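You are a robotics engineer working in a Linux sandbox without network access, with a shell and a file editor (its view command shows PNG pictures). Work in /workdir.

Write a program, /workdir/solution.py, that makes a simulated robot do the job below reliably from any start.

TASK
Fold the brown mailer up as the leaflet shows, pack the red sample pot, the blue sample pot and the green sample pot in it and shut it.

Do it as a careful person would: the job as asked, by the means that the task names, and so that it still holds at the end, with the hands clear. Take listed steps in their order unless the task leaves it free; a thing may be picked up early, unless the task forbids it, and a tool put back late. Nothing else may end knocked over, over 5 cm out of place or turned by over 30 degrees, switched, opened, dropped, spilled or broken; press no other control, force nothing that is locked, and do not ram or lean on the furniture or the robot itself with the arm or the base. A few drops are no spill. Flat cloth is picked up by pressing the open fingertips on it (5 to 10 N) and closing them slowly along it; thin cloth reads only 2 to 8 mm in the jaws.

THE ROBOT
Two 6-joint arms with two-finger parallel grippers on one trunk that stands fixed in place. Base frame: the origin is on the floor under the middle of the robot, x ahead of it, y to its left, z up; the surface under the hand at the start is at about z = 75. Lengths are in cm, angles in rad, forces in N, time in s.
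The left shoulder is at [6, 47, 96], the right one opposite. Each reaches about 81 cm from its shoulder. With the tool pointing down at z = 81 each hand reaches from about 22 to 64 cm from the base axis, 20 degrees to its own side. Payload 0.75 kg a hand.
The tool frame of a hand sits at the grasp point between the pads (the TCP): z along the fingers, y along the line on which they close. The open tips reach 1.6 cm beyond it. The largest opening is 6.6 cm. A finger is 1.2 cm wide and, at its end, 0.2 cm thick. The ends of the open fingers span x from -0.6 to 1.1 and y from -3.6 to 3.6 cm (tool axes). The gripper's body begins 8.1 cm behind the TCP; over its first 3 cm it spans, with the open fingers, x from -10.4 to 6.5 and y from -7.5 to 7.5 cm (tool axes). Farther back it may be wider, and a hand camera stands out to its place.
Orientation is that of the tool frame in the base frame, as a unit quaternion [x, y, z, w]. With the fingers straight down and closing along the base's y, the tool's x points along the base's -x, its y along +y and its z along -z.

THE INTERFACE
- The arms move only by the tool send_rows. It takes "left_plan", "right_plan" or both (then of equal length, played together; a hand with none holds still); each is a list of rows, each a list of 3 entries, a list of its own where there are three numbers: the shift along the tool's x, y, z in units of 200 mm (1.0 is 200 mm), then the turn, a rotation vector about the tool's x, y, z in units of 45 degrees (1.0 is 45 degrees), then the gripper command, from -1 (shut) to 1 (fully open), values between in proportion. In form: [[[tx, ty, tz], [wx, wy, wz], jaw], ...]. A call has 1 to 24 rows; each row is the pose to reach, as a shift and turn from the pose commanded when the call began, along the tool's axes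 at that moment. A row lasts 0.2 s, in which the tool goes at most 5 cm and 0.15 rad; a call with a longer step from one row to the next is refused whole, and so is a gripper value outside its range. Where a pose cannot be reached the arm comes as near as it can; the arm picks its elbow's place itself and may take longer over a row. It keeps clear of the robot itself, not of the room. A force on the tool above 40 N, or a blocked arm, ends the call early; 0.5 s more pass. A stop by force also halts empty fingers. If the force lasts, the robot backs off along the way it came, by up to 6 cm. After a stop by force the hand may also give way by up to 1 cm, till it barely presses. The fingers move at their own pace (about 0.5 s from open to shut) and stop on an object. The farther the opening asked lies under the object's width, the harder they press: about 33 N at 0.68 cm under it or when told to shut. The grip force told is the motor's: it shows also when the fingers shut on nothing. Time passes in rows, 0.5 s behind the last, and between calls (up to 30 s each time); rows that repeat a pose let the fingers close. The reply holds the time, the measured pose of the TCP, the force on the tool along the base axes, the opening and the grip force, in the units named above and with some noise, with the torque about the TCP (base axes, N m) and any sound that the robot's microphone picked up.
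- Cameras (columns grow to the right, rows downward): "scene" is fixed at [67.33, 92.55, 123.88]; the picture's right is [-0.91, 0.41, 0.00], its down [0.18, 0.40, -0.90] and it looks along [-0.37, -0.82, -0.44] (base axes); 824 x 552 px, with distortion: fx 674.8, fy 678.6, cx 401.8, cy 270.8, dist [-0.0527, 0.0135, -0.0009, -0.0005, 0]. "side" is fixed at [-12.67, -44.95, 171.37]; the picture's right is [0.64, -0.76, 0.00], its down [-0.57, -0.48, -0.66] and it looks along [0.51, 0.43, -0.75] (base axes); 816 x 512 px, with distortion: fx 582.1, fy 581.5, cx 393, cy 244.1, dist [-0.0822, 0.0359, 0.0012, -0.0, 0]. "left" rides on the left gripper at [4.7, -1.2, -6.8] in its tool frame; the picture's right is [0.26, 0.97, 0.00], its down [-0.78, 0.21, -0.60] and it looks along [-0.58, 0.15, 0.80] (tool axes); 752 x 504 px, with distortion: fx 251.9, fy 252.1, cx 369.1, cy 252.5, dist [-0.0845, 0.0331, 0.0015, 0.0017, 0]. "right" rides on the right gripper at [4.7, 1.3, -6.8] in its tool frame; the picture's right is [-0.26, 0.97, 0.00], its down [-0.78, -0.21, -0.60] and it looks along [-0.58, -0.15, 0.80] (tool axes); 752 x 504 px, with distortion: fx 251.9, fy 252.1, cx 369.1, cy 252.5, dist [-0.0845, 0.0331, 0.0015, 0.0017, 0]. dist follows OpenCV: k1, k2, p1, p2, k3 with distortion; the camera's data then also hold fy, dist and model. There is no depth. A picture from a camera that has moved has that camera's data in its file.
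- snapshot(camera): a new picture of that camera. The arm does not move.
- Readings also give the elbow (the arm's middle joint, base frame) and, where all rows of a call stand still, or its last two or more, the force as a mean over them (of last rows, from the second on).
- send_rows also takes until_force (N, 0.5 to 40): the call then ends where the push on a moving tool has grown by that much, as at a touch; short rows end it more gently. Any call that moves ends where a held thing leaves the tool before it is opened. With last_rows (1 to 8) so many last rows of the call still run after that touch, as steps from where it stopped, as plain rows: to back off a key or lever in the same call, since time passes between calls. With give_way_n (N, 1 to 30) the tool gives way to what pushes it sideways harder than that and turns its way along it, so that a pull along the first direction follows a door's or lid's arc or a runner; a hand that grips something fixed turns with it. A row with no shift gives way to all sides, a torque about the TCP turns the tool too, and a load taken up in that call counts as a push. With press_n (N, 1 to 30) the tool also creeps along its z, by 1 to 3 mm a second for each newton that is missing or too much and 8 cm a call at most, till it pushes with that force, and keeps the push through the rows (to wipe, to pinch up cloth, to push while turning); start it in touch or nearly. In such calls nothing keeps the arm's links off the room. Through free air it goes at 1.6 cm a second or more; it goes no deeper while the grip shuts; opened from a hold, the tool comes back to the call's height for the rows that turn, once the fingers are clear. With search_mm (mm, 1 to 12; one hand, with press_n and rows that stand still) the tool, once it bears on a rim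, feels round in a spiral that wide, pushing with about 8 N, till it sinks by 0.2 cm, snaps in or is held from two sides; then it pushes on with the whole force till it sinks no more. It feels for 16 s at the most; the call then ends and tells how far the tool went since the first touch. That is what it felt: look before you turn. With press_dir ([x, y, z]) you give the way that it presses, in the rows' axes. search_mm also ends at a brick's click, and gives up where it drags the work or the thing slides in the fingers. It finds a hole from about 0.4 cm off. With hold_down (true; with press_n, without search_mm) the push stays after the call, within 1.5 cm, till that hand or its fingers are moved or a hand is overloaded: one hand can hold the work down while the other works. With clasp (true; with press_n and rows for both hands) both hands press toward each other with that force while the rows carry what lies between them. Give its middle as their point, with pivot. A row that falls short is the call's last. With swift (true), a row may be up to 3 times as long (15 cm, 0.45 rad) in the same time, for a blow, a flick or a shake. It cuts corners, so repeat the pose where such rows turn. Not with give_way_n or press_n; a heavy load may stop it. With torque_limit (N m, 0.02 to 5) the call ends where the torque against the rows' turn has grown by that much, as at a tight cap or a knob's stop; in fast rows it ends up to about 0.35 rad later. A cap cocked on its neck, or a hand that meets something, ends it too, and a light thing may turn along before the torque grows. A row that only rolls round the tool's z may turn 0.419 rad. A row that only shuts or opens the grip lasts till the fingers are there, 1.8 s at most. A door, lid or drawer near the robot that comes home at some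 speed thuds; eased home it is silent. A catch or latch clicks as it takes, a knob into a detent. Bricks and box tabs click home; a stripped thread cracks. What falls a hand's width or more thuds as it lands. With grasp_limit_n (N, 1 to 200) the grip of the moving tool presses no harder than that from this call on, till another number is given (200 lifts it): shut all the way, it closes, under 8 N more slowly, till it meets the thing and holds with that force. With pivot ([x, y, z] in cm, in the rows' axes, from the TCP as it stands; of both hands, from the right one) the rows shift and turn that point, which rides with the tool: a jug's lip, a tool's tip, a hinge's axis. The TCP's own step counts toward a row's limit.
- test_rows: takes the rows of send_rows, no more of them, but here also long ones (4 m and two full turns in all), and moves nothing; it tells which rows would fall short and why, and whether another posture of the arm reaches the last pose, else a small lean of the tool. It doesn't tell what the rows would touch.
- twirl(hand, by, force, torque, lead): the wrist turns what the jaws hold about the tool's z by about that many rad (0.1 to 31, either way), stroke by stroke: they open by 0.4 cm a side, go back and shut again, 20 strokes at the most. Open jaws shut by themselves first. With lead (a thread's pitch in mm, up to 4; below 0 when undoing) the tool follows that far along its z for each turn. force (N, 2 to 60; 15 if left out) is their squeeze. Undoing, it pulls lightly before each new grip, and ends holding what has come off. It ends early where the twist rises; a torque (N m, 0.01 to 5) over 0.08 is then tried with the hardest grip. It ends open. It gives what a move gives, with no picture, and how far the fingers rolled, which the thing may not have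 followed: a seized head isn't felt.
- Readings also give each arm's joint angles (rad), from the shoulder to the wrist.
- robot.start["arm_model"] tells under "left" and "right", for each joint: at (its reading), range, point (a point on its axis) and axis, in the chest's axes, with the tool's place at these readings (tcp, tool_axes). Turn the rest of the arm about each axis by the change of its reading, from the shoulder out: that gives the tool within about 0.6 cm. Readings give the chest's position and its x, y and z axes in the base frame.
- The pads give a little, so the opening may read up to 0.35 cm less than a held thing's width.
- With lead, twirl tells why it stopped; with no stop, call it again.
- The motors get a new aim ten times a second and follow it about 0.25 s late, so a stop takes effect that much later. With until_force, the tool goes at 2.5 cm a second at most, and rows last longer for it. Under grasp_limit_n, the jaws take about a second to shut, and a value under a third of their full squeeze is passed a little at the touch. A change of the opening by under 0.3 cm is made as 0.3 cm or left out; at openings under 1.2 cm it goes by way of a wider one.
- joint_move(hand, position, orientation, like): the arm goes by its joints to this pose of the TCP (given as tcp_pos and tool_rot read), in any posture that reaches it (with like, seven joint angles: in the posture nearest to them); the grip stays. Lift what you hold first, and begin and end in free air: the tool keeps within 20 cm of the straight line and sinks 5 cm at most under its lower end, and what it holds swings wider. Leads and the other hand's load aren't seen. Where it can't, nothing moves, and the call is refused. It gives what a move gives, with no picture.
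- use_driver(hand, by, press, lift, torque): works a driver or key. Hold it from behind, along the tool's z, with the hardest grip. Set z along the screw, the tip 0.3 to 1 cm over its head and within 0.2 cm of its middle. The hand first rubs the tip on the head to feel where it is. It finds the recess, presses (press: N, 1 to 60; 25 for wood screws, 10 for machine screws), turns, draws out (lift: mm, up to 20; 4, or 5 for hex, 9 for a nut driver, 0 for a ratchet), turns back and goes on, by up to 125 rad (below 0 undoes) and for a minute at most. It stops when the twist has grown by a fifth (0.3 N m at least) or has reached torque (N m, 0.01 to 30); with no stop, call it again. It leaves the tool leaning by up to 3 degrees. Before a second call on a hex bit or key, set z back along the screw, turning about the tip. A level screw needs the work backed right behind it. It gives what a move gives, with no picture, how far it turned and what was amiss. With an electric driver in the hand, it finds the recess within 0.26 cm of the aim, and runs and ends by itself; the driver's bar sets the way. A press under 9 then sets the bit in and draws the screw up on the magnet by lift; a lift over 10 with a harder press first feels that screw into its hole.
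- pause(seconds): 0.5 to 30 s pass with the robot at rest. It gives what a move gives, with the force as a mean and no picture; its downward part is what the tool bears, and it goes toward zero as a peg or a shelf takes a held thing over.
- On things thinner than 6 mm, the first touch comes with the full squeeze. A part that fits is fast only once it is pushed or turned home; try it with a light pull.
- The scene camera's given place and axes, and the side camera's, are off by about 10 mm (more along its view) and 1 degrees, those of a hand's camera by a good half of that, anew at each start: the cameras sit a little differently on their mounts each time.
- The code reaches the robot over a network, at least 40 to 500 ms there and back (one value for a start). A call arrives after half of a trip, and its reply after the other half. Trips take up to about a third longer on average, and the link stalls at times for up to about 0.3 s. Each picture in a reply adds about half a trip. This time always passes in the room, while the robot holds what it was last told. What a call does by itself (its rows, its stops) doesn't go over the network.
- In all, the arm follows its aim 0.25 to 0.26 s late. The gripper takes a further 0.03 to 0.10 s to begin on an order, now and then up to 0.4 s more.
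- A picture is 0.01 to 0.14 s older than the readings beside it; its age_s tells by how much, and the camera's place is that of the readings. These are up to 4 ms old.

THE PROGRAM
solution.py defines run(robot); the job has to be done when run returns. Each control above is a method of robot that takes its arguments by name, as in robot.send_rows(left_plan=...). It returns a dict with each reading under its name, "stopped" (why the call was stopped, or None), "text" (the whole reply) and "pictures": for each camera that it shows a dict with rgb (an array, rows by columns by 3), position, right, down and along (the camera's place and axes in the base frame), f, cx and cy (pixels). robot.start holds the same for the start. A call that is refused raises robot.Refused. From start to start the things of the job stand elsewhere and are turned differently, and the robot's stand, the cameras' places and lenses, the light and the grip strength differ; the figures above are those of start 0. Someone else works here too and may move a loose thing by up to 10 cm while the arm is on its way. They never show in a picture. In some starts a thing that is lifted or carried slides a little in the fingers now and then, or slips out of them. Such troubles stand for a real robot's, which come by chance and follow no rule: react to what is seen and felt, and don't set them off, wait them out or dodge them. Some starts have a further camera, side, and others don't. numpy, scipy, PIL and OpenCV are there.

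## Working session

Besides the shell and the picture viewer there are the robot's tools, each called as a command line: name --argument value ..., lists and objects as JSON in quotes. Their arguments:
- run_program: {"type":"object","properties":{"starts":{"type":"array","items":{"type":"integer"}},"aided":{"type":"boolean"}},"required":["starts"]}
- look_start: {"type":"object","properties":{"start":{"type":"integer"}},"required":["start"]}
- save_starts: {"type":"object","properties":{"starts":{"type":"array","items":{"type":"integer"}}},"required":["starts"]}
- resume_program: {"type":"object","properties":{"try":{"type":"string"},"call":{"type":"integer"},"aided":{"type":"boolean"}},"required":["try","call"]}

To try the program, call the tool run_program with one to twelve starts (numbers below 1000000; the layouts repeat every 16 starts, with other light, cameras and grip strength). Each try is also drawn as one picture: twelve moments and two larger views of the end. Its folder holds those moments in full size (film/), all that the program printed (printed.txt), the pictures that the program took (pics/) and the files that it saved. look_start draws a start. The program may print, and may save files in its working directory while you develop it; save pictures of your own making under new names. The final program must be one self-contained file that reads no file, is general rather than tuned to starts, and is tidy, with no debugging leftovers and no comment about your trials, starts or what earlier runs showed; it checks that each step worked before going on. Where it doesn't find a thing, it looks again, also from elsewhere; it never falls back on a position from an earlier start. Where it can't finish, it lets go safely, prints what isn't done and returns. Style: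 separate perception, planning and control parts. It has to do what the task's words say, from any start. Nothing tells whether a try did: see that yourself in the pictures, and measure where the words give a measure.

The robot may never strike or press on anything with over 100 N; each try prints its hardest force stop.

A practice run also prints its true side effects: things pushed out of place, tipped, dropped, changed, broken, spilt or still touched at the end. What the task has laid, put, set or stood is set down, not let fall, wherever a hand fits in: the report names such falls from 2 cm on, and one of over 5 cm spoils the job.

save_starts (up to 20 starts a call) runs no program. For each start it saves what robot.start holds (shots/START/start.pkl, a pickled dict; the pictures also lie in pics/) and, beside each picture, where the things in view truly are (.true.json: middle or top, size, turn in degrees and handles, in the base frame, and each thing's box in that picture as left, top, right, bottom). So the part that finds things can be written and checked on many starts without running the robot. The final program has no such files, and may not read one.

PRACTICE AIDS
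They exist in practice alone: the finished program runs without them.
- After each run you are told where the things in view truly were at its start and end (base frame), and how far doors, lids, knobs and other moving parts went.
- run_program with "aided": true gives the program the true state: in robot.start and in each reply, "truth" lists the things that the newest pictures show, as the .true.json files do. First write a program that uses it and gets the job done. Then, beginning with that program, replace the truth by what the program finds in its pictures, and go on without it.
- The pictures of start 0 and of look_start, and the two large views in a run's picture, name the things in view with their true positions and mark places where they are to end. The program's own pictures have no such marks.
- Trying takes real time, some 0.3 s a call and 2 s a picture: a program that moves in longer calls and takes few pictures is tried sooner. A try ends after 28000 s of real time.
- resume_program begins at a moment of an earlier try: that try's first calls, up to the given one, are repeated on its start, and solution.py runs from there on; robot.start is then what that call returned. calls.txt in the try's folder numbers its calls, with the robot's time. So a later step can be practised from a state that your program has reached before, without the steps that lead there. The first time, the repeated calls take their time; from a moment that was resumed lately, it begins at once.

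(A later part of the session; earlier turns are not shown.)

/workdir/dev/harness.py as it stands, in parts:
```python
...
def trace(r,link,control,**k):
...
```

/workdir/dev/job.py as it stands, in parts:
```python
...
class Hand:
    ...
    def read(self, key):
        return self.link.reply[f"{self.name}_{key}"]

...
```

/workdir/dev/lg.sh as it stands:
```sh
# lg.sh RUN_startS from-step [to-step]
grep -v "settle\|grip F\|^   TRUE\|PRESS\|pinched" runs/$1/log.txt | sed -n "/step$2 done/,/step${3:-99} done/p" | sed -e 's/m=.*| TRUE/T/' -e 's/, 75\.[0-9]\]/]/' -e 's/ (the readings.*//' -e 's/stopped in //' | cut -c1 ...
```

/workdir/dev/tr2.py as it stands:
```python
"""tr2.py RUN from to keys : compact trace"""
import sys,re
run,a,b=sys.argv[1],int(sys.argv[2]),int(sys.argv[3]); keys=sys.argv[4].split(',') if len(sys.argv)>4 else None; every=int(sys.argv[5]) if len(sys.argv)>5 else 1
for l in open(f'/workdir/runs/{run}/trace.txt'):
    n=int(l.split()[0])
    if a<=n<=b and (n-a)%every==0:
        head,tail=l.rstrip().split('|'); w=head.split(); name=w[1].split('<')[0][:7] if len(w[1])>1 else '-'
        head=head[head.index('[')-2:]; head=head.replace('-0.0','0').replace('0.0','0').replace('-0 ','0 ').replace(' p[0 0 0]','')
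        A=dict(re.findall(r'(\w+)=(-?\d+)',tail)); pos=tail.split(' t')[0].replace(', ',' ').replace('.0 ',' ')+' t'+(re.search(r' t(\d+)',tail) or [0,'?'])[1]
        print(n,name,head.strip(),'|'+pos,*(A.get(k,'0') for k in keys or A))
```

```bash
cd /workdir; python3 dev/tr2.py 076_start80 263 294 back,rbe,ro,rt,ri | cut -c1-190; for d in runs/076_* runs/077_*; do echo $d $(sh dev/lg.sh $(basename $d) 3 4 2>/dev/null| grep -o "tilt[0-9]* \|back=[0-9]*\|rbe=[-0-9]*" | tr '\n' ' '); done
```

```text
263 travel r [-4.9 -19.8 16.0] e[0.1 0 0.1] w1.41 F0 f[-3 -6 -2] | [34.6 20.5] -5.0 t13 72 -16 0 0 0
265 reach r [10 -11.7 1.6] e[-0.1 0 0] w1.41 F0 f[-8 -9 2] | [34.6 20.5] -4.0 t13 73 -12 0 0 0
266 insist r [9.1 -12.1 1.1] e[0 -0.1 0.7] w1.41 F0 f[9 8 -4] | [34.6 20.5] -5.0 t13 78 -8 0 0 0
268 insist r [8.5 -12.4 1.8] e[-0.2 -0.1 0.3] p[0 -1 1] w1.41 F0 f[9 8 -4] | [34.6 20.5] -5.0 t12 81 -4 0 0 0
269 insist r [7.4 -12.3 2.2] e[0 -0.1 0.2] p[-1 -1 2] w1.41 F0 f[9 8 -3] | [34.6 20.5] -5.0 t12 81 8 0 0 0
271 insist r [6.6 -12.0 2.4] e[0.3 -0.3 0.1] p[-1 -2 2] w2.07 F0 f[8 7 -3] | [34.6 20.6] -5.0 t12 81 20 0 0 0
272 insist r [6.3 -11.8 2.5] e[0.2 -0.1 0.1] p[-1 -2 2] w2.79 F0 f[-1 -5 -1] | [34.6 20.6] -4.0 t13 85 29 0 0 0
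274 insist r [6.1 -11.2 3.4] e[0 0 -0.6] p[-1 -2 3] w3.48 F0 f[-6 -10 1] | [34.6 20.7] -4.0 t14 86 37 0 0 0
275 insist r [6.1 -10.5 3.5] e[-0.2 0.1 -0.6] p[-1 -1 2] w4.03 F0 f[-4 -10 2] | [34.5 20.7] -4.0 t14 95 46 -2 0 0
277 insist r [6.4 -9.9 3.3] e[-0.7 0.3 -0.4] p[-1 -1 1] w4.29 F0 f[-5 -13 4] | [34.5 20.8] -4.0 t13 98 46 -6 0 0
278 insist r [6.8 -9.4 3.1] e[-1.5 0.7 -0.2] p[-1 0 -0] w4.50 F0 f[-1 -17 6] | [34.5 21.2] -2.0 t12 102 47 -11 0 0
280 insist r [6.9 -8.4 2.7] e[-1.7 0.8 0.2] p[-2 1 -1] w4.26 F0 f[4 -18 5] | [34.2 21.8] 1.0 t11 103 47 -13 0 0
281 insist r [6.8 -7.6 2.8] e[-1.9 1.0 0.1] p[-2 2 -1] w3.29 F0 f[4 -22 5] | [34.1 22.2] 5.0 t10 102 49 -13 3 2
283 insist r [6.9 -7.1 2.6] e[-2.0 1.0 0.2] p[-3 3 -1] w2.43 F0 f[5 -24 7] | [34.1 22.5] 7.0 t9 102 49 -12 2 2
284 insist r [6.4 -6.6 2.5] e[-1.3 0.7 0.4] p[-3 2 -1] w1.06 F0 f[3 -24 4] | [33.9 22.7] 9.0 t9 101 49 -11 2 2
286 insist r [6.4 -6.4 2.6] e[-1.3 0.8 0.3] p[-3 3 -0] w1.06 F0 f[2 -26 4] | [33.9 22.8] 9.0 t9 100 50 -10 2 2
287 push_ea r [6.3 -6.2 2.7] e[-1.2 0.6 0.2] p[-3 3 -0] w1.08 F0 f[6 -20 5] | [33.6 22.9] 10.0 t9 97 58 -10 0 0
288 leave_f r [6.7 -7.4 2.1] e[-1.7 0.7 0.6] w2.41 F0 f[11 1 -2] | [33.9 22.3] 5.0 t8 97 58 -9 2 2
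289 leave_f r [6.3 -9.1 2.4] e[-1.0 0.4 0.5] w4.71 F0 f[9 6 -2] | [34 21.6] -2.0 t11 97 58 -8 0 0
290 draw_ba r [6.1 -13.1 4.6] e[-0.2 -0.1 0.4] w4.75 F0 f[8 8 -4] | [34.3 21.1] -4.0 t9 88 32 -2 0 0
291 travel r [6.1 -13.2 4.6] e[-0.2 0 0.5] w6.59 F0 f[7 7 -4] | [34.3 21.1] -3.0 t9 88 32 -2 0 0
294 view_fr r [-6.2 -15.3 20.6] e[0 -0.1 0.5] w6.59 F0 f[1 -1 -4] | [34.4 21.1] -3.0 t9 88 32 -2 0 0
runs/076_start80 tilt13 back=72 rbe=-16 tilt9 back=88 rbe=32 tilt14 back=87 rbe=32 tilt13 back=86 rbe=97
runs/076_start81 tilt13 back=72 rbe=-15 tilt9 back=88 rbe=36 tilt13 back=86 rbe=36 tilt13 back=85 rbe=36 tilt12 back=86 rbe=93
runs/076_start82 tilt13 back=72 rbe=-16 tilt9 back=65 rbe=77 tilt13 back=66 rbe=77 tilt12 back=83 rbe=97
runs/076_start83 tilt13 back=72 rbe=-16 tilt9 back=79 rbe=98 tilt14 back=79 rbe=98
runs/076_start86 tilt13 back=75 rbe=-18 tilt9 back=89 rbe=38 tilt14 back=87 rbe=38 tilt14 back=87 rbe=91
runs/076_start88 tilt13 back=73 rbe=-17 tilt10 back=85 rbe=95 tilt13 back=85 rbe=95
runs/076_start89 tilt13 back=72 rbe=-17 tilt9 back=88 rbe=33 tilt14 back=85 rbe=33 tilt13 back=85 rbe=33 tilt12 back=86 rbe=95
runs/076_start90 tilt13 back=73 rbe=-18 tilt9 back=82 rbe=67 tilt14 back=82 rbe=67 tilt13 back=85 rbe=97
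runs/076_start92 tilt13 back=74 rbe=-19 tilt10 back=85 rbe=90
runs/076_start93 tilt13 back=74 rbe=-18 tilt9 back=82 rbe=100 tilt14 back=82 rbe=100
runs/076_start94 tilt12 back=74 rbe=-17 tilt10 back=87 rbe=94 tilt14 back=86 rbe=94
runs/076_start95 tilt13 back=74 rbe=-17 tilt9 back=88 rbe=37 tilt14 back=86 rbe=37 tilt12 back=86 rbe=96
runs/077_start100
runs/077_start101 tilt13 back=73 rbe=-17 tilt9 back=65 rbe=81 tilt12 back=66 rbe=81
runs/077_start103 tilt13 back=74 rbe=-17 tilt10 back=84 rbe=99 tilt13 back=84 rbe=99
runs/077_start107 tilt13 back=74 rbe=-18 tilt10 back=66 rbe=77 tilt11 back=67 rbe=77 tilt10 back=85 rbe=98 tilt13 back=85 rbe=98
runs/077_start116
runs/077_start81 tilt13 back=74 rbe=-16 tilt11 back=87 rbe=91
runs/077_start83 tilt13 back=73 rbe=-17 tilt10 back=81 rbe=100
runs/077_start88 tilt13 back=85 rbe=-17 tilt11 back=86 rbe=96
runs/077_start93 tilt13 back=76 rbe=-19 tilt10 back=86 rbe=95
runs/077_start94 tilt12 back=77 rbe=-17 tilt9 back=82 rbe=92 tilt14 back=82 rbe=92
runs/077_start95 tilt13 back=71 rbe=-16 tilt8 back=84 rbe=46 tilt14 back=84 rbe=46 tilt13 back=85 rbe=97
runs/077_start98 tilt13 back=84 rbe=-16 tilt11 back=86 rbe=89
```

```bash
cd /workdir; python3 dev/tr2.py 076_start80 304 335 back,rbe,ro | cut -c1-150; cat > tmp/ear.py <<'E'
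import re,glob,numpy as np
for d in sorted(glob.glob('/workdir/runs/07[67]_start*')):
    try: L=open(d+'/trace.txt').read().splitlines()
    except: continue
    seq=[];out=[]
    for l in L+['0 end |']:
        w=l.split()
        if 'insist' in w[1] and 'pinch_flap' in w[1]:
            e=re.search(r' e\[([^\]]*)\]',l); e=np.linalg.norm([float(x) for x in e[1].replace(',',' ').split()])
            A=dict(re.findall(r'(\w+)=(-?\d+)',l.split('|')[1])); seq.append((e,A,w[2]))
        elif seq and not ('insist' in w[1]):
            if len(seq)>8:
                a0,a1=seq[0][1],seq[-1][1]
                k=max(('rbe','rfe','lbe','lfe','lw','rw'),key=lambda k:int(a1.get(k,0))-int(a0.get(k,0)))
                if k[1]=='b': out.append(f"{k} b{a0.get('back')}>{max(int(s[1].get('back',0)) for s in seq)} ->{a1.get(k)} e:"+' '.join(f'{s[0]*10:.0f}' for s in seq[4:]))
            seq=[]
    print(d[-11:]); print('\n'.join('   '+o for o in out))
E
head -c 600 runs/076_start80/trace.txt; sed -n '/^278 /p' runs/076_start80/trace.txt; python3 tmp/ear.py | head -90
```

```text
306 reach r [9.3 -11.7 2.1] e[0.1 0 0.3] w1.41 F0 f[-7 -7 2] | [34.5 19.9] -4.0 t14 87 32 -2
307 settle r [9.4 -11.6 2.1] e[0.1 0 0.2] w1.41 F0 f[-6 -8 1] | [34.5 19.9] -4.0 t14 87 32 -2
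308 settle r [9.6 -11.7 2.5] e[-0.1 0 -0.1] w1.41 F0 f[-2 -3 -3] | [34.5 19.9] -4.0 t14 87 32 -2
309 settle r [9.4 -11.6 2.4] e[0 -0.1 -0.1] w1.41 F0 f[7 7 -2] | [34.5 19.9] -4.0 t14 87 32 -2
310 insist r [8.5 -12.1 1.8] e[0.2 -0.1 0.6] w1.41 F0 f[9 8 -3] | [34.5 19.9] -4.0 t14 87 32 -2
312 insist r [7.8 -12.4 2.3] e[0 0 0.2] p[0 0 1] w1.41 F0 f[9 7 -3] | [34.5 19.9] -4.0 t14 87 32 -2
313 insist r [6.7 -12.3 2.5] e[0.2 -0.2 0.1] p[0 -1 1] w1.41 F0 f[8 8 -2] | [34.5 19.9] -4.0 t14 87 32 -2
315 insist r [5.9 -12.1 2.7] e[0.5 -0.2 0] p[0 -1 2] w2.09 F0 f[7 8 -3] | [34.5 19.9] -4.0 t14 87 32 -2
316 insist r [5.7 -11.9 2.7] e[0.3 0 0] p[0 -1 2] w2.89 F0 f[-5 -7 0] | [34.5 19.9] -4.0 t14 87 43 -2
318 insist r [5.6 -11.3 3.2] e[0 0.1 -0.5] p[0 0 2] w3.55 F0 f[-5 -8 2] | [34.5 19.9] -4.0 t14 87 56 -2
319 insist r [5.2 -10.5 3.0] e[0.2 0.1 -0.2] p[0 1 1] w4.05 F0 f[-5 -9 2] | [34.5 19.9] -4.0 t14 88 73 -2
321 insist r [5.2 -9.7 3.0] e[-0.1 0.1 -0.2] p[1 2 0] w4.35 F0 f[-6 -8 2] | [34.5 19.9] -4.0 t14 88 89 -2
322 insist r [5.0 -8.8 2.8] e[0 0.1 0] p[1 2 0] w4.65 F0 f[-6 -9 3] | [34.5 19.9] -4.0 t14 83 103 -2
324 insist r [4.7 -7.9 2.8] e[0.1 0 0] p[1 2 0] w4.35 F0 f[-6 -9 3] | [34.5 19.9] -4.0 t14 80 113 -2
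325 insist r [4.9 -7.3 2.8] e[-0.1 0.1 -0.1] p[1 3 -0] w3.40 F0 f[-6 -10 2] | [34.5 20.0] -4.0 t14 82 126 -2
327 insist r [5.2 -6.8 2.8] e[-0.2 0.1 -0.1] p[1 3 -0] w2.53 F0 f[-5 -9 3] | [34.5 20.0] -3.0 t14 86 140 -2
328 insist r [5.6 -6.9 2.6] e[-0.6 0.3 0.1] p[1 1 -0] w1.01 F1 f[-4 -4 2] | [34.4 19.9] -4.0 t14 90 165 -2
330 insist r [5.5 -6.9 2.5] e[-0.5 0.2 0.2] p[1 2 -0] w1.06 F2 f[7 7 -0] | [34.4 19.9] -4.0 t14 90 163 -2
331 push_ea r [5.5 -7.0 2.3] e[-0.5 0.3 0.4] p[1 2 -0] w1.06 F1 f[5 3 -1] | [34.4 19.9] -4.0 t14 90 163 -2
332 leave_f r [4.9 -6.9 2.4] e[0.2 0.2 0.3] w2.56 F0 f[-3 -5 0] | [34.4 19.9] -4.0 t13 88 140 -2
333 leave_f r [4.9 -8.7 2.0] e[0.1 0 0.7] w4.65 F0 f[6 8 -3] | [34.4 19.9] -4.0 t13 86 105 -2
334 draw_ba r [4.9 -13.1 4.4] e[0.2 -0.1 0.6] w4.65 F0 f[6 8 -3] | [34.4 19.9] -4.0 t13 86 97 -2
335 travel r [4.9 -13.2 4.5] e[0.2 0 0.5] w6.59 F0 f[6 6 -3] | [34.4 19.9] -4.0 t13 86 97 -2
9 shoot_blank<calibrate l [-11.2 14.0 24.3] e[0.1 0.0 -0.3] p[0 0 0] w6.59 F0 f[4 -0 0] | [29.0, 29.5] -30.0 t0 
12 shoot_blank<calibrate l [-11.2 14.0 24.3] e[0.1 0.0 -0.3] p[0 0 0] w6.59 F0 f[4 -0 0] | [29.0, 29.5] -30.0 t0 
17 shoot_blank<calibrate l [-11.2 14.0 24.3] e[0.1 0.0 -0.3] p[0 0 0] w6.59 F0 f[3 -0 0] | [29.0, 29.5] -30.0 t0 
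20 shoot_blank<calibrate l [-11.2 14.0 24.4] e[0.1 0.0 -0.4] p[0 0 0] w6.59 F0 f[2 -1 -1] | [29.0, 29.5] -30.0 t0 
24 shoot_blank<calibrate l [-11.2 14.0 24.4] e[0.1 0.0 -0.4] p[0 0 0] w6.59 F0 f[2 0 0] | [29.0, 29.5] -30.0 t0 
29 shoot_blank<calibrate l [9.1278 insist<pinch_flap r [6.8 -9.4 3.1] e[-1.5 0.7 -0.2] p[-1 0 -0] w4.50 F0 f[-1 -17 6] | [34.5, 21.2] -2.0 t12 front=95 back=102 lbe=6 lfe=5 lt=5 li=5 rbe=47 rfe=-17 ro=-11
076_start80
   rbe b78>103 ->50 e:2 6 6 9 17 19 21 22 15 16
   rbe b87>90 ->163 e:3 5 3 2 1 1 2 2 7 6
   lbe b88>91 ->160 e:2 2 3 2 3 2 1 2 6 7
076_start81
   rbe b77>102 ->60 e:4 4 6 9 15 18 22 21 15 15
   rbe b85>91 ->158 e:4 6 3 2 1 1 2 3 6 8
   lbe b88>90 ->158 e:2 3 2 2 2 2 1 1 5 4
076_start82
   rbe b80>101 ->77 e:1 6 6 9 15 15 22 18 11 12
   rbe b66>90 ->163 e:6 5 4 3 0 1 2 4 6 6
   lbe b89>91 ->158 e:2 2 2 4 4 3 3 1 7 6
076_start83
   rbe b78>98 ->167 e:1 5 6 8 13 15 17 9 10 11 9
   lbe b89>91 ->153 e:2 2 2 3 2 2 1 2 7 6
076_start86
   rbe b79>102 ->64 e:2 6 6 9 15 18 20 19 12 12
   rbe b87>91 ->160 e:4 7 3 3 1 2 1 2 9 6
   lbe b88>91 ->161 e:2 2 2 3 1 3 2 1 7 6
076_start88
   rbe b80>96 ->162 e:5 6 4 9 14 13 9 3 4 6
   lbe b88>91 ->153 e:2 1 2 3 2 2 4 2 7 7
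076_start89
   rbe b79>103 ->54 e:1 5 6 9 16 19 23 21 16 14
   rbe b85>91 ->160 e:4 4 4 3 2 2 1 4 5 6
   lbe b88>91 ->162 e:1 2 3 2 2 1 1 1 5 7
076_start90
   rbe b79>102 ->66 e:1 7 6 8 15 19 20 22 14 13
   rbe b82>90 ->163 e:5 5 1 1 2 2 1 1 6 5
   lbe b88>91 ->157 e:1 2 1 4 3 4 1 1 5 4
076_start92
   rbe b81>96 ->157 e:2 6 6 7 13 11 7 3 5 7
   lbe b90>91 ->158 e:2 4 1 3 1 2 2 2 6 5
076_start93
   rbe b79>99 ->168 e:1 6 6 9 15 17 19 5 1 10 10
   lbe b88>90 ->156 e:1 2 3 1 1 2 2 0 5 5
076_start94
   rbe b81>95 ->157 e:2 6 6 7 9 4 1 4 7 6
   lbe b88>91 ->156 e:2 2 2 4 1 1 1 2 5 6
076_start95
   rbe b77>102 ->63 e:3 7 5 8 14 18 18 15 10 10
   rbe b86>88 ->162 e:4 6 3 2 1 2 1 1 8 8
   lbe b88>91 ->160 e:2 2 3 2 2 2 1 1 6 5
77_start100

77_start101
   rbe b78>101 ->136 e:1 5 7 8 14 16 19 15 38 22
   lbe b88>90 ->162 e:1 1 2 3 2 3 1 1 7 8
77_start103
   rbe b80>99 ->167 e:2 5 6 10 15 16 17 7 9 10 7 9
   lbe b89>91 ->160 e:2 2 2 2 1 1 1 2 6 7
77_start107
   rbe b81>101 ->79 e:2 3 6 11 17 18 22 21 13 13
   rbe b67>91 ->164 e:5 6 7 3 2 4 2 3 7 9
   lbe b88>90 ->159 e:2 1 2 2 3 2 3 1 6 5
77_start116

077_start81
   rbe b79>94 ->160 e:1 5 4 7 6 4 1 2 9 7
   lbe b88>91 ->160 e:1 2 1 2 2 2 1 3 7 5
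077_start83
   rbe b78>100 ->167 e:2 5 6 7 14 15 16 10 9 10 12 10
   lbe b90>91 ->160 e:2 2 1 3 2 2 1 0 4 5
077_start88
   rbe b85>96 ->162 e:1 6 5 8 3 1 1 1 7 8
077_start93
   rbe b81>95 ->161 e:2 7 4 7 14 11 8 3 6 7
   lbe b88>90 ->157 e:1 2 4 2 1 2 0 0 6 5
077_start94
   rbe b80>100 ->154 e:2 4 8 11 16 16 19 3 1 4
   lbe b89>91 ->161 e:1 2 3 3 2 2 1 1 5 6
077_start95
   rbe b76>102 ->66 e:1 6 5 5 14 17 17 15 8 6
   rbe b84>86 ->163 e:5 6 5 3 1 1 1 1 5 7
   lbe b89>91 ->160 e:1 1 1 3 2 2 3 2 5 6
077_start98
   rbe b85>94 ->157 e:2 4 8 6 1 2 1 2 9 7
   lbe b88>90 ->160 e:1 2 2 3 2 3 1 1 6 6
```

```bash
cd /workdir; for r in 077_start94 077_start83 076_start80; do echo == $r; W=200 sh dev/lg.sh $r 13 | tail -8; grep -n "shut" runs/$r/trace.txt | head -1 | cut -c1-20; done; grep -il "click" runs/077_start94/*; grep -i "click\|heard" runs/077_start94/log.txt | cut -c1-160; grep " shut\|<shut\|let_up" runs/077_start94/trace.txt | tail -14 | cut -c1-330
```

```text
== 077_start94
== step13 done: call 823 t=1409 cpu=4
  [842] look#32 T [35.5, 15.9] 2.0 tilt0 front=89 back=91 lid=91 tuck=88 lbe=90 lfe=90 lw=103 lo=90 lt=81 li=98 rbe=90 rfe=90 rw=103 ro=90 rt=81 ri=98
== step14 done: call 844 t=1472 cpu=2
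592:827 reach<shut l
== 077_start83
== step13 done: call 792 t=1394 cpu=6
  [800] send_rows row 7 (left hand): the held thing left the tool; the commanded pose is now the measured one []
  [811] look#31 T [37.3, 15.1] 3.0 tilt0 front=89 back=91 lid=87 tuck=93 lbe=90 lfe=90 lw=103 lo=90 lt=81 li=99 rbe=90 rfe=90 rw=103 ro=90 rt=81 ri=98
== step14 done: call 813 t=1458 cpu=2
571:796 reach<shut l
== 076_start80
== step13 done: call 830 t=1494 cpu=4
  [848] look#37 T [35.4, 22.6] -4.0 tilt0 front=89 back=91 lid=90 tuck=89 lbe=90 lfe=90 lw=103 lo=90 lt=81 li=98 rbe=90 rfe=90 rw=103 ro=90 rt=82 ri=98
== step14 done: call 850 t=1557 cpu=2
585:834 reach<shut l
runs/077_start94/log.txt
runs/077_start94/s1.pkl
runs/077_start94/s142.pkl
runs/077_start94/s2.pkl
runs/077_start94/s212.pkl
runs/077_start94/s269.pkl
runs/077_start94/s300.pkl
runs/077_start94/s396.pkl
runs/077_start94/s453.pkl
runs/077_start94/s486.pkl
runs/077_start94/s54.pkl
runs/077_start94/s570.pkl
runs/077_start94/s62.pkl
runs/077_start94/s638.pkl
runs/077_start94/s684.pkl
runs/077_start94/s732.pkl
runs/077_start94/s823.pkl
runs/077_start94/s844.pkl
runs/077_start94/t624.pkl
  [386] send_rows None ['heard: click, click']
  [560] send_rows None ['heard: click, click']
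132 let_up<raise_wall r [-0.1 -20.1 0.4] e[0.1 0.5 -0.0] p[0 0 -20] w6.55 F0 f[5 10 15] | [37.1, 15.8] 0.0 t0 back=89 lbe=6 rbe=-17
133 let_up<raise_wall r [-0.0 -19.4 0.7] e[0.0 -0.2 -0.4] p[0 0 0] w6.59 F0 f[-4 -4 -1] | [37.1, 15.8] -1.0 t0 back=89 lbe=6 rbe=-17
134 let_up<raise_wall r [-0.3 -19.6 4.8] e[0.3 0.0 0.6] p[0 0 0] w6.59 F0 f[-1 -0 -4] | [37.1, 15.8] -1.0 t0 back=89 lbe=6 rbe=-17
203 let_up<raise_wall r [-0.1 -20.4 0.3] e[0.1 0.7 0.1] p[0 0 -20] w6.59 F0 f[7 12 15] | [43.5, 17.5] -14.0 t0 front=89 back=88 lbe=6 lfe=6 rbe=-17 rfe=-16
204 let_up<raise_wall r [0.1 -19.4 1.0] e[-0.1 -0.3 -0.6] p[0 0 0] w6.59 F0 f[-4 -5 1] | [43.5, 17.5] -14.0 t0 front=89 back=88 lbe=6 lfe=6 rbe=-17 rfe=-16
205 let_up<raise_wall r [-0.2 -19.8 4.4] e[0.2 0.1 0.9] p[0 0 0] w6.59 F0 f[-0 -1 -4] | [43.5, 17.5] -14.0 t0 front=89 back=88 lbe=6 lfe=6 rbe=-17 rfe=-16
827 reach<shut l [4.2 0.0 16.4] e[0.0 -0.0 0.4] p[0 0 0] w6.59 F0 f[9 -2 -2] | [36.0, 15.8] 1.0 t0 front=90 back=91 tuck=74 lbe=90 lfe=90 lw=103 lo=90 lt=81 li=99 rbe=90 rfe=90 rw=104 ro=90 rt=81 ri=98
831 shut<attempt l [0.0 0.3 13.7] e[-5.5 -0.3 -7.9] p[-0 0 -8] w3.51 F1 f[4 -2 5] | [36.4, 15.8] 2.0 t0 front=90 back=91 lid=30 tuck=115 lbe=90 lfe=90 lw=103 lo=90 lt=81 li=98 rbe=90 rfe=90 rw=103 ro=90 rt=81 ri=98
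832 shut<attempt l [-5.9 -0.1 6.8] e[0.5 0.1 -1.0] p[-0 0 -8] w6.20 F0 f[-0 -1 5] | [35.6, 15.6] 2.0 t0 front=90 back=91 lid=80 tuck=98 lbe=90 lfe=90 lw=103 lo=90 lt=81 li=98 rbe=90 rfe=90 rw=103 ro=90 rt=81 ri=98
833 shut<attempt l [-5.9 0.0 5.6] e[0.5 -0.0 0.2] p[-0 0 -8] w6.20 F0 f[2 -2 5] | [35.6, 15.7] 2.0 t0 front=89 back=91 lid=89 tuck=91 lbe=90 lfe=90 lw=103 lo=90 lt=81 li=98 rbe=90 rfe=90 rw=103 ro=90 rt=81 ri=98
834 shut<attempt l [-6.0 0.3 5.3] e[0.6 -0.3 0.5] p[-0 0 -8] w6.20 F0 f[0 -1 2] | [35.5, 15.9] 2.0 t0 front=89 back=91 lid=91 tuck=89 lbe=90 lfe=90 lw=103 lo=90 lt=81 li=98 rbe=90 rfe=90 rw=103 ro=90 rt=81 ri=98
835 let_up<shut l [-6.1 0.3 5.3] e[0.1 -0.0 0.0] p[-0 0 -8] w6.32 F3 f[3 -0 8] | [35.5, 15.9] 2.0 t0 front=89 back=91 lid=91 tuck=88 lbe=90 lfe=90 lw=103 lo=90 lt=81 li=98 rbe=90 rfe=90 rw=103 ro=90 rt=81 ri=98
836 let_up<shut l [-5.9 0.1 5.7] e[-0.1 0.1 -0.4] p[0 0 0] w6.20 F0 f[-0 2 -4] | [35.5, 15.9] 2.0 t0 front=89 back=91 lid=91 tuck=88 lbe=90 lfe=90 lw=103 lo=90 lt=81 li=98 rbe=90 rfe=90 rw=103 ro=90 rt=81 ri=98
837 let_up<shut l [-5.9 0.1 10.7] e[-0.1 0.1 -0.4] p[0 0 0] w6.20 F0 f[-0 1 -5] | [35.5, 15.9] 2.0 t0 front=89 back=91 lid=91 tuck=88 lbe=90 lfe=90 lw=103 lo=90 lt=81 li=98 rbe=90 rfe=90 rw=103 ro=90 rt=81 ri=98grep: runs/077_start94/film: Is a directory
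grep: runs/077_start94/pics: Is a directory
```

```bash
cd /workdir; W=170 sh dev/lg.sh 077_start101 13 | head -20; a=$(grep -n "reach<shut" runs/077_start101/trace.txt | head -1 | cut -d: -f2 | cut -d' ' -f1); python3 dev/tr2.py 077_start101 $a $((a+48)) back,lid,tuck,lw,rw | cut -c1-150; for d in runs/076_* runs/077_*; do r=$(basename $d); a=$(grep "reach<shut" $d/trace.txt 2>/dev/null| head -1 | cut -d' ' -f1); [ -n "$a" ] && echo $r $(grep "shut<attempt" $d/trace.txt | head -4 | sed -e 's/.* w\([0-9.]*\) F\([0-9]*\).*\(lid=[0-9]*\) \(tuck=[0-9]*\).*/w\1 F\2 \3 \4;/'); done
```

```text
== step13 done: call 776 t=1561 cpu=6
  [783] send_rows row 3 (left hand): the held thing left the tool; the commanded pose is now the measured one []
  [794] look#29 T [37.2, 16.4] 9.0 tilt0 front=91 back=91 lid=54 tuck=64 lbe=90 lfe=90 lw=103 lo=90 lt=80 li=99 rbe=90 rfe=90 rw=103 ro=90 rt=81 ri=98
Trouble: the lid does not stay shut.
  !! [794] t=1624 shut
  [799] look#31 T [37.2, 16.4] 9.0 tilt0 front=91 back=91 lid=54 tuck=64 lbe=90 lfe=90 lw=103 lo=90 lt=80 li=99 rbe=90 rfe=90 rw=103 ro=90 rt=81 ri=98
  [805] MOVED red sample pot [40.1, 13.3, 77.0] [42.5, 13.6, 77.0]
  [805] MOVED blue sample pot [39.1, 20.2, 77.0] [41.9, 20.7, 77.0]
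  [805] MOVED green sample pot [36.0, 16.2, 77.0] [38.5, 16.8, 77.0]
  [813] MOVED red sample pot [42.4, 13.5, 77.0] [43.7, 14.9, 77.0]
  [813] MOVED blue sample pot [41.8, 20.6, 77.0] [44.0, 22.1, 77.0]
  [813] MOVED green sample pot [38.4, 16.7, 77.0] [40.0, 18.7, 77.0]
  [816] look#32 T [41.7, 18.6] -1.0 tilt0 front=91 back=90 lid=55 tuck=58 lbe=90 lfe=90 lw=103 lo=90 lt=80 li=99 rbe=90 rfe=90 rw=103 ro=90 rt=81 ri=98
Trouble: the lid does not stay shut.
  !! [816] t=1695 shut
  [821] look#34 T [41.7, 18.6] -1.0 tilt0 front=91 back=90 lid=55 tuck=58 lbe=90 lfe=90 lw=103 lo=90 lt=80 li=99 rbe=90 rfe=90 rw=103 ro=90 rt=81 ri=98
  [825] MOVED red sample pot [43.7, 14.9, 77.0] [46.4, 14.7, 77.0]
  [825] MOVED blue sample pot [44.0, 22.1, 77.0] [47.0, 22.0, 77.0]
  [825] MOVED green sample pot [40.0, 18.7, 77.0] [42.8, 18.6, 77.0]
  [836] look#35 T [46.4, 18.4] -1.0 tilt0 front=90 back=91 lid=55 tuck=70 lbe=90 lfe=90 lw=103 lo=90 lt=80 li=99 rbe=90 rfe=90 rw=103 ro=90 rt=82 ri=98
781 reach l [4.4 0 16.8] e[-0.1 0 0.1] w6.60 F0 f[9 -1 -2] | [37.3 17.0] 8.0 t0 90 0 74 103 104
782 shut l [-0.1 0.3 13.5] e[-5.3 -0.3 -7.8] p[0 0 -8] w3.51 F5 f[3 -3 6] | [37.4 16.9] 8.0 t0 91 32 115 103 103
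783 shut l [-0.9 0.2 12.6] e[-4.5 -0.2 -6.8] p[0 0 -8] w3.46 F1 f[-1 1 1] | [38.1 16.9] 8.0 t0 91 42 108 103 103
784 shut r [-15.1 -35.0 26.5] e[0.3 0.1 -0.6] w6.60 F0 f[2 1 -1] | [38.1 16.9] 8.0 t0 91 42 108 103 103
785 shut l [-5.9 -0.5 6.2] e[0.4 0.5 -0.5] p[0 0 -8] w6.21 F0 f[-1 -2 8] | [37.3 16.3] 9.0 t0 91 85 64 103 103
786 shut l [-5.8 -0.4 6.1] e[0.4 0.4 -0.3] p[0 0 -8] w6.24 F0 f[-1 -1 8] | [37.4 16.4] 9.0 t0 91 86 55 103 103
787 let_up l [-6.2 -0.6 6.3] e[0.4 0.2 -0.2] p[0 0 -8] w6.24 F0 f[1 2 -2] | [37.3 16.4] 9.0 t0 91 85 62 103 103
788 let_up l [-5.5 -1.0 7.1] e[-0.3 0.6 -1.0] w6.21 F0 f[0 2 -3] | [37.3 16.4] 9.0 t0 91 80 64 103 103
789 let_up l [-5.7 -0.9 11.9] e[-0.1 0.5 -0.8] w6.21 F0 f[-1 1 -4] | [37.2 16.4] 9.0 t0 91 54 64 103 103
790 travel l [-5.7 -0.9 12.1] e[-0.1 0.5 -1.0] w6.60 F0 f[-1 1 -4] | [37.2 16.4] 9.0 t0 91 54 64 103 103
793 view_fr l [1.4 17.6 17.2] e[-0.1 -0.1 -0.1] w6.60 F0 f[1 -1 3] | [37.2 16.4] 9.0 t0 91 54 64 103 103
798 view_fr l [-5.8 8.9 27.1] e[0.1 -0.1 -0.1] w6.60 F0 f[-3 3 -2] | [37.2 16.4] 9.0 t0 91 54 64 103 103
801 reach l [-3.8 -0.2 11.4] e[-0.1 0.2 0] w6.60 F0 f[1 -1 3] | [37.2 16.4] 9.0 t0 91 54 64 103 103
802 settle l [-3.8 -0.2 11.3] e[0 0.2 0.1] w6.60 F0 f[1 -1 3] | [37.2 16.4] 9.0 t0 91 54 64 103 103
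803 settle l [-3.9 -0.1 11.3] e[0.1 0.1 0.1] w6.60 F0 f[5 -4 -1] | [37.2 16.4] 9.0 t0 91 54 64 103 103
804 settle l [-3.9 -0.1 11.4] e[0.1 0.1 0] w6.60 F0 f[5 -6 -2] | [37.2 16.4] 9.0 t0 91 54 64 103 103
805 shut l [2.2 1.0 13.9] e[-7.7 -1.0 -8.2] p[0 0 -8] w3.43 F0 f[-7 2 -0] | [39.9 16.9] 6.0 t0 90 49 79 103 103
806 shut l [-3.5 0.3 8.3] e[-2.0 -0.3 -2.6] p[0 0 -8] w3.43 F1 f[1 0 3] | [39.9 16.9] 7.0 t0 90 74 79 103 103
807 shut l [-5.9 0.1 6.1] e[0.5 -0.1 -0.3] p[0 0 -8] w6.19 F0 f[-4 2 17] | [39.9 16.9] 7.0 t0 90 87 47 103 103
808 shut l [-6.0 0.1 5.9] e[0.6 -0.1 -0.1] p[0 0 -8] w6.21 F0 f[-4 1 17] | [39.9 16.9] 7.0 t0 90 87 34 103 103
809 let_up l [-6.4 0.1 6.0] e[0.4 0 -0.1] p[0 0 -8] w6.21 F1 f[6 -6 4] | [39.9 16.9] 7.0 t3 90 87 35 103 103
810 let_up l [-6.1 0.1 6.1] e[0.1 0 -0.2] w6.19 F0 f[-2 2 -2] | [39.8 16.8] 6.0 t0 90 86 48 103 103
811 let_up l [-6.1 0.1 10.9] e[0.1 0 0] w6.19 F0 f[-1 0 -5] | [39.8 16.8] 6.0 t0 90 58 56 103 103
812 travel l [-6.0 0 11.1] e[0 0 -0.2] w6.58 F0 f[0 0 -4] | [39.8 16.8] 6.0 t0 90 58 56 103 103
815 view_fr l [5.1 15.5 15.6] e[-0.1 -0.1 -0.1] w6.58 F0 f[1 -2 2] | [41.7 18.6] -1.0 t0 90 55 58 103 103
820 view_fr l [-5.8 8.8 27.2] e[0.1 0 -0.1] w6.58 F0 f[-5 2 -1] | [41.7 18.6] -1.0 t0 90 55 58 103 103
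823 reach l [-3.6 -0.1 11.7] e[-0.1 0.1 -0.1] w6.58 F0 f[2 0 3] | [41.7 18.6] -1.0 t0 90 55 58 103 103
824 settle l [-3.7 0 11.6] e[-0.1 0 -0.1] w6.58 F0 f[1 0 2] | [41.7 18.6] -1.0 t0 90 55 58 103 103
825 shut l [2.1 0.9 13.6] e[-7.5 -0.9 -7.8] p[0 0 -8] w3.43 F0 f[-6 3 -0] | [44.7 18.5] -3.0 t0 90 54 70 103 103
826 shut l [-3.4 -0.2 8.9] e[-2.1 0.2 -3.1] p[0 0 -8] w3.43 F0 f[1 0 3] | [44.6 18.5] -3.0 t0 90 72 70 103 103
827 shut l [-6.2 0.2 5.1] e[0.7 -0.2 0.7] p[0 0 -8] w6.16 F0 f[0 -1 4] | [45.5 18.5] -2.0 t0 90 80 72 103 103
828 shut l [-6.3 0.4 4.8] e[0.8 -0.4 1.0] p[0 0 -8] w6.16 F0 f[-1 0 2] | [45.5 18.5] -2.0 t0 90 80 72 103 103
829 let_up l [-6.9 0.6 4.1] e[0.6 -0.2 0.7] p[0 0 -8] w6.16 F0 f[0 -1 2] | [45.6 18.5] -2.0 t0 90 78 74 103 103
076_start80 w3.48 F1 lid=32 tuck=115; w6.19 F0 lid=80 tuck=98; w6.19 F1 lid=88 tuck=92; w6.21 F1 lid=90 tuck=90;
076_start82 w3.50 F2 lid=30 tuck=115; w6.23 F0 lid=81 tuck=98; w6.23 F0 lid=88 tuck=91; w6.23 F0 lid=90 tuck=89;
076_start86 w3.32 F3 lid=36 tuck=115; w6.24 F1 lid=84 tuck=96; w6.24 F1 lid=91 tuck=88; w6.24 F0 lid=91 tuck=88;
076_start89 w3.50 F0 lid=36 tuck=110; w6.24 F0 lid=82 tuck=97; w6.24 F1 lid=90 tuck=89; w6.24 F1 lid=91 tuck=88;
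076_start90 w3.46 F1 lid=31 tuck=115; w6.23 F0 lid=80 tuck=99; w6.23 F0 lid=88 tuck=92; w6.23 F0 lid=90 tuck=89;
076_start92 w3.20 F16 lid=36 tuck=116; w6.20 F1 lid=83 tuck=96; w6.20 F1 lid=91 tuck=89; w6.20 F1 lid=91 tuck=88;
076_start93 w3.49 F2 lid=37 tuck=115; w6.23 F0 lid=89 tuck=91; w6.23 F0 lid=91 tuck=88; w6.23 F1 lid=92 tuck=88;
076_start95 w3.53 F2 lid=35 tuck=115; w6.19 F0 lid=86 tuck=93; w6.19 F0 lid=90 tuck=90; w6.19 F1 lid=91 tuck=88;
077_start101 w3.51 F5 lid=32 tuck=115; w3.46 F1 lid=42 tuck=108; w6.60 F0 lid=42 tuck=108; w6.21 F0 lid=85 tuck=64;
077_start103 w3.50 F2 lid=30 tuck=115; w6.15 F0 lid=80 tuck=98; w6.15 F1 lid=89 tuck=90; w6.15 F0 lid=91 tuck=88;
077_start107 w3.47 F2 lid=33 tuck=115; w6.26 F0 lid=82 tuck=97; w6.26 F0 lid=90 tuck=90; w6.26 F0 lid=91 tuck=88;
077_start83 w3.52 F5 lid=31 tuck=115; w3.29 F2 lid=50 tuck=111; w6.59 F0 lid=50 tuck=111; w6.19 F1 lid=84 tuck=95;
077_start93 w3.49 F2 lid=30 tuck=115; w6.23 F0 lid=80 tuck=98; w6.23 F0 lid=89 tuck=91; w6.23 F1 lid=91 tuck=88;
077_start94 w3.51 F1 lid=30 tuck=115; w6.20 F0 lid=80 tuck=98; w6.20 F0 lid=89 tuck=91; w6.20 F0 lid=91 tuck=89;
077_start95 w3.35 F2 lid=36 tuck=113; w6.19 F1 lid=82 tuck=97; w6.19 F0 lid=91 tuck=88; w6.19 F0 lid=91 tuck=88;
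077_start98 w3.51 F1 lid=35 tuck=109; w6.57 F0 lid=35 tuck=109; w6.22 F0 lid=78 tuck=100; w6.22 F0 lid=86 tuck=94;
```

```bash
cd /workdir; grep -n "def shutting" -A16 runs/077_start94/*.py dev/sol_07*.py 2>/dev/null | cut -c1-220 | head -40; ls dev; sed -n 1,66p src/b_model.py | cut -c1-170
```

```text
dev/sol_078.py:1540:def shutting(angles):
dev/sol_078.py-1541-    """Pinches the tuck flap in, leads it behind the front wall, lets it go and presses the lid home.
dev/sol_078.py-1542-
dev/sol_078.py-1543-    A lid that is nearly shut already is only pressed."""
dev/sol_078.py-1544-    pressing = [lid_push(80, 15, 6.4, 4), *[lid_push(92, 15, 6.4, 8)] * 3]
dev/sol_078.py-1545-    if angles["lid"] > 72:
dev/sol_078.py-1546-        return [*approach(lid_push(68, 15, 6.4, 0), 4), *pressing]
dev/sol_078.py-1547-    over = corner_pinch(angles, spare=1.2)._replace(push=np.zeros(3))
dev/sol_078.py-1548-    ways = [*approach(over, 5), *(corner_pinch(angles | {"tuck": tuck}) for tuck in np.linspace(angles["tuck"], 122, 4))]
dev/sol_078.py-1549-    ways += [corner_pinch({"back": np.interp(lid, [0, 30], [angles["back"], 90]), "lid": lid, "tuck": min(122 + lid / 4, 130)})
dev/sol_078.py-1550-             for lid in range(12, 73, 10) if lid > angles["lid"] - 1]
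dev/sol_078.py-1551-    return [*ways, lid_push(73, 28, 4.2, 3), lid_push(74, 18, 6.2, 3), *pressing]
dev/sol_078.py-1552-
dev/sol_078.py-1553-
dev/sol_078.py-1554-# ======================================================================================
dev/sol_078.py-1555-# Control
dev/sol_078.py-1556-# ======================================================================================
__pycache__
box.py
build.py
ctl.py
dry.py
dryall.sh
dv.py
ed.py
evalv.py
f.sh
harness.py
job.py
lg.sh
lib.py
looks.py
mont.py
ov.py
pics.sh
plot.py
show.sh
sol_078.py
stub.py
tr.sh
tr2.py
vis.py
# ======================================================================================
# Models: the mailer and the robot
# ======================================================================================
# The mailer's frame lies under the middle of its base: u toward the lid, v to the left.
# A side is +1 (left) or -1 (right); an end is +1 (back, with the lid) or -1 (front).

CARD = 0.3
HALF_DEPTH, HALF_WIDTH, WALL = 5.9, 9.0, 6.3
STRIP_HINGE, STRIP_TOP, INNER_WALL = 9.3, 0.7, 6.1
EAR, LID, TUCK, WING, WING_HINGE = 5.3, 11.45, 5.55, 5.25, 8.25
PINCHED = 1.0
POT_RADIUS, POT_HEIGHT, BOARD = 1.9, 3.4, 0.5
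TAPS_HEIGHT, TAP_RADIUS, TAPS_BEHIND_EDGE = TABLE + 20, 1.8, 51.3
LABEL = [(14, -6), (22, -6), (22, 6), (14, 6)]
SIDE_NAMES, END_NAMES = {1: "left", -1: "right"}, {1: "back", -1: "front"}

Panel = namedtuple("Panel", "parent hinge axis corners rim along fill")


def ear_name(end, side):
    return f"{SIDE_NAMES[side]} {END_NAMES[end]} ear"


def part_name(side, part):
    return f"{SIDE_NAMES[side]} {part}"


def make_panel(parent, hinge, outward, corners):
    corners = np.array(corners, float)
    rim, along = [], []
    for a, b in zip(corners, np.roll(corners, -1, 0)):
        count = max(1, round(np.linalg.norm(b - a) / 0.5))
        for i in range(count):
            rim += [[*(a + (b - a) * (i + 0.5) / count), z] for z in (-CARD / 2, CARD / 2)]
            along += [[*unit(b - a), 0]] * 2
    return Panel(parent, np.array([*hinge, 0.0]), np.array([outward[1], -outward[0], 0.0]), corners,
                 np.array(rim), np.array(along), at_height(polygon_grid(corners, 0.9), 0))


def make_panels():
    """The blank as it lies flat; each panel hangs on its parent by a crease."""
    def rectangle(u0, u1, v0, v1):
        return [(u0, v0), (u1, v0), (u1, v1), (u0, v1)]
    ear = [(6.3, 9.0), (11.9, 9.0), (11.9, 11.5), (10.3, 14.3), (6.3, 14.3)]
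    wing = [(12.6, 8.25), (22.9, 8.25), (21.2, 13.5), (17.6, 13.55), (16.0, 12.65), (14.6, 11.6), (13.4, 10.1)]
    tuck = [(23.65, -7.7), (27.6, -7.7), (28.7, -7.2), (29.2, -6.2),
            (29.2, 6.2), (28.7, 7.2), (27.6, 7.7), (23.65, 7.7)]
    panels = {"base": make_panel(None, (0, 0), (1, 0), rectangle(-5.9, 5.9, -9.3, 9.3)),
              "front": make_panel("base", (-5.9, 0), (-1, 0), rectangle(-12.2, -5.9, -9, 9)),
              "back": make_panel("base", (5.9, 0), (1, 0), rectangle(5.9, 12.2, -9, 9)),
              "lid": make_panel("back", (12.2, 0), (1, 0), rectangle(12.2, 23.65, -8.25, 8.25)),
              "tuck": make_panel("lid", (23.65, 0), (1, 0), tuck)}
    for side in SIDE_NAMES:
        outer, top, inner = (part_name(side, part) for part in ("outer", "top", "inner"))
        parts = [(ear_name(end, side), END_NAMES[end], 9.0, np.multiply(ear, (end, 1))) for end in END_NAMES]
        parts += [(part_name(side, "wing"), "lid", 8.25, wing),
                  (outer, "base", 9.3, rectangle(-6.05, 6.05, 9.3, 15.6)),
                  (top, outer, 15.6, rectangle(-5.45, 5.45, 15.6, 16.3)),
                  (inner, top, 16.3, rectangle(-5.45, 5.45, 16.3, 22.4))]
        for name, parent, hinge, corners in parts:
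            panels[name] = make_panel(parent, (0, hinge * side), (0, side), np.multiply(corners, (1, side)))
    return panels


PANELS = make_panels()
```

```bash
cd /workdir; cat dev/ed.py | head -50; sed -n 1,30p src/a_base.py; cat dev/dryall.sh; grep -n "def crease_moment" -A4 src/*.py; grep -n "def tray_shape" -A6 src/*.py
```

```text
"""tiny edit helpers for the src files"""
import glob
def find(t):
    c=[(p,open(p).read()) for p in sorted(glob.glob('/workdir/src/*.py'))]; c=[(p,s) for p,s in c if t in s]
    assert len(c)==1 and c[0][1].count(t)==1,(t,[(p,s.count(t)) for p,s in c]); return c[0]
def rep(a,b):
    p,s=find(a); open(p,'w').write(s.replace(a,b))
def span(s,head):
    i=s.index(head); i=s.rfind('\n',0,i)+1; ind=len(s[i:])-len(s[i:].lstrip(' ')); j=s.index('\n',i)+1; end=j
    while j<len(s):
        k=s.find('\n',j); k=len(s) if k<0 else k+1; l=s[j:k]
        if l.strip():
            if len(l)-len(l.lstrip(' '))<=ind: break
            end=k
        j=k
    return i,end
def fn(head,new):
    """replaces the def that starts with head"""
    p,s=find(head); i,j=span(s,head); open(p,'w').write(s[:i]+new.strip('\n')+'\n'+s[j:])
def drop(head):
    p,s=find(head); i,j=span(s,head); open(p,'w').write(s[:i]+s[j:].lstrip('\n'))
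def after(head,new):
    p,s=find(head); i,j=span(s,head); gap='\n' if new.strip('\n').startswith(' ') else '\n\n'; open(p,'w').write(s[:j]+gap+new.strip('\n')+'\n'+s[j:])
def show(*heads):
    for head in heads: p,s=find(head); i,j=span(s,head); print(s[i:j])
"""Folds the brown mailer, packs the three sample pots in it and shuts it.

Lengths are in cm, forces in N, and angles in degrees (joint angles in rad).
The parts are: geometry, models, perception, planning, control and the job itself.
"""
import re
from collections import defaultdict, namedtuple
from contextlib import suppress
from copy import copy
from functools import partial
from itertools import product

import cv2
import numpy as np
from scipy.optimize import least_squares
from scipy.sparse.csgraph import dijkstra
from scipy.spatial import cKDTree
from scipy.spatial.distance import cdist
from scipy.spatial.transform import Rotation

TABLE = 75.0
UP = np.array([0.0, 0.0, 1.0])
HANDS = ("left", "right")
COLOURS = ("red", "blue", "green")


class Trouble(Exception):
    """A step did not go as planned."""


export OMP_NUM_THREADS=1 OPENBLAS_NUM_THREADS=1; cd /workdir
(timeout 570 python3 dev/dry.py $1 0 1 2 3 4 5 6 7 > tmp/d0.txt 2>&1 &  timeout 570 python3 dev/dry.py $1 8 9 10 11 12 13 14 15 > tmp/d1.txt 2>&1; wait); cat tmp/d0.txt tmp/d1.txt | cut -c1-260
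src/b_model.py:121:def crease_moment(angle, length):
src/b_model.py-122-    """The moment (N cm) that a crease of this length takes to fold it so far."""
src/b_model.py-123-    return 2.2 * length * np.radians(min(angle, 0.4 * angle + 7.2))
src/b_model.py-124-
src/b_model.py-125-
src/b_model.py:132:def tray_shape():
src/b_model.py-133-    """The creases once the four walls stand and are locked."""
src/b_model.py-134-    shape = {"front": 90, "back": 90, "lid": 0}
src/b_model.py-135-    for side in SIDE_NAMES:
src/b_model.py-136-        shape |= strip_shape(side, 90, 270) | {ear_name(end, side): 90 for end in END_NAMES}
src/b_model.py-137-    return shape
src/b_model.py-138-
```

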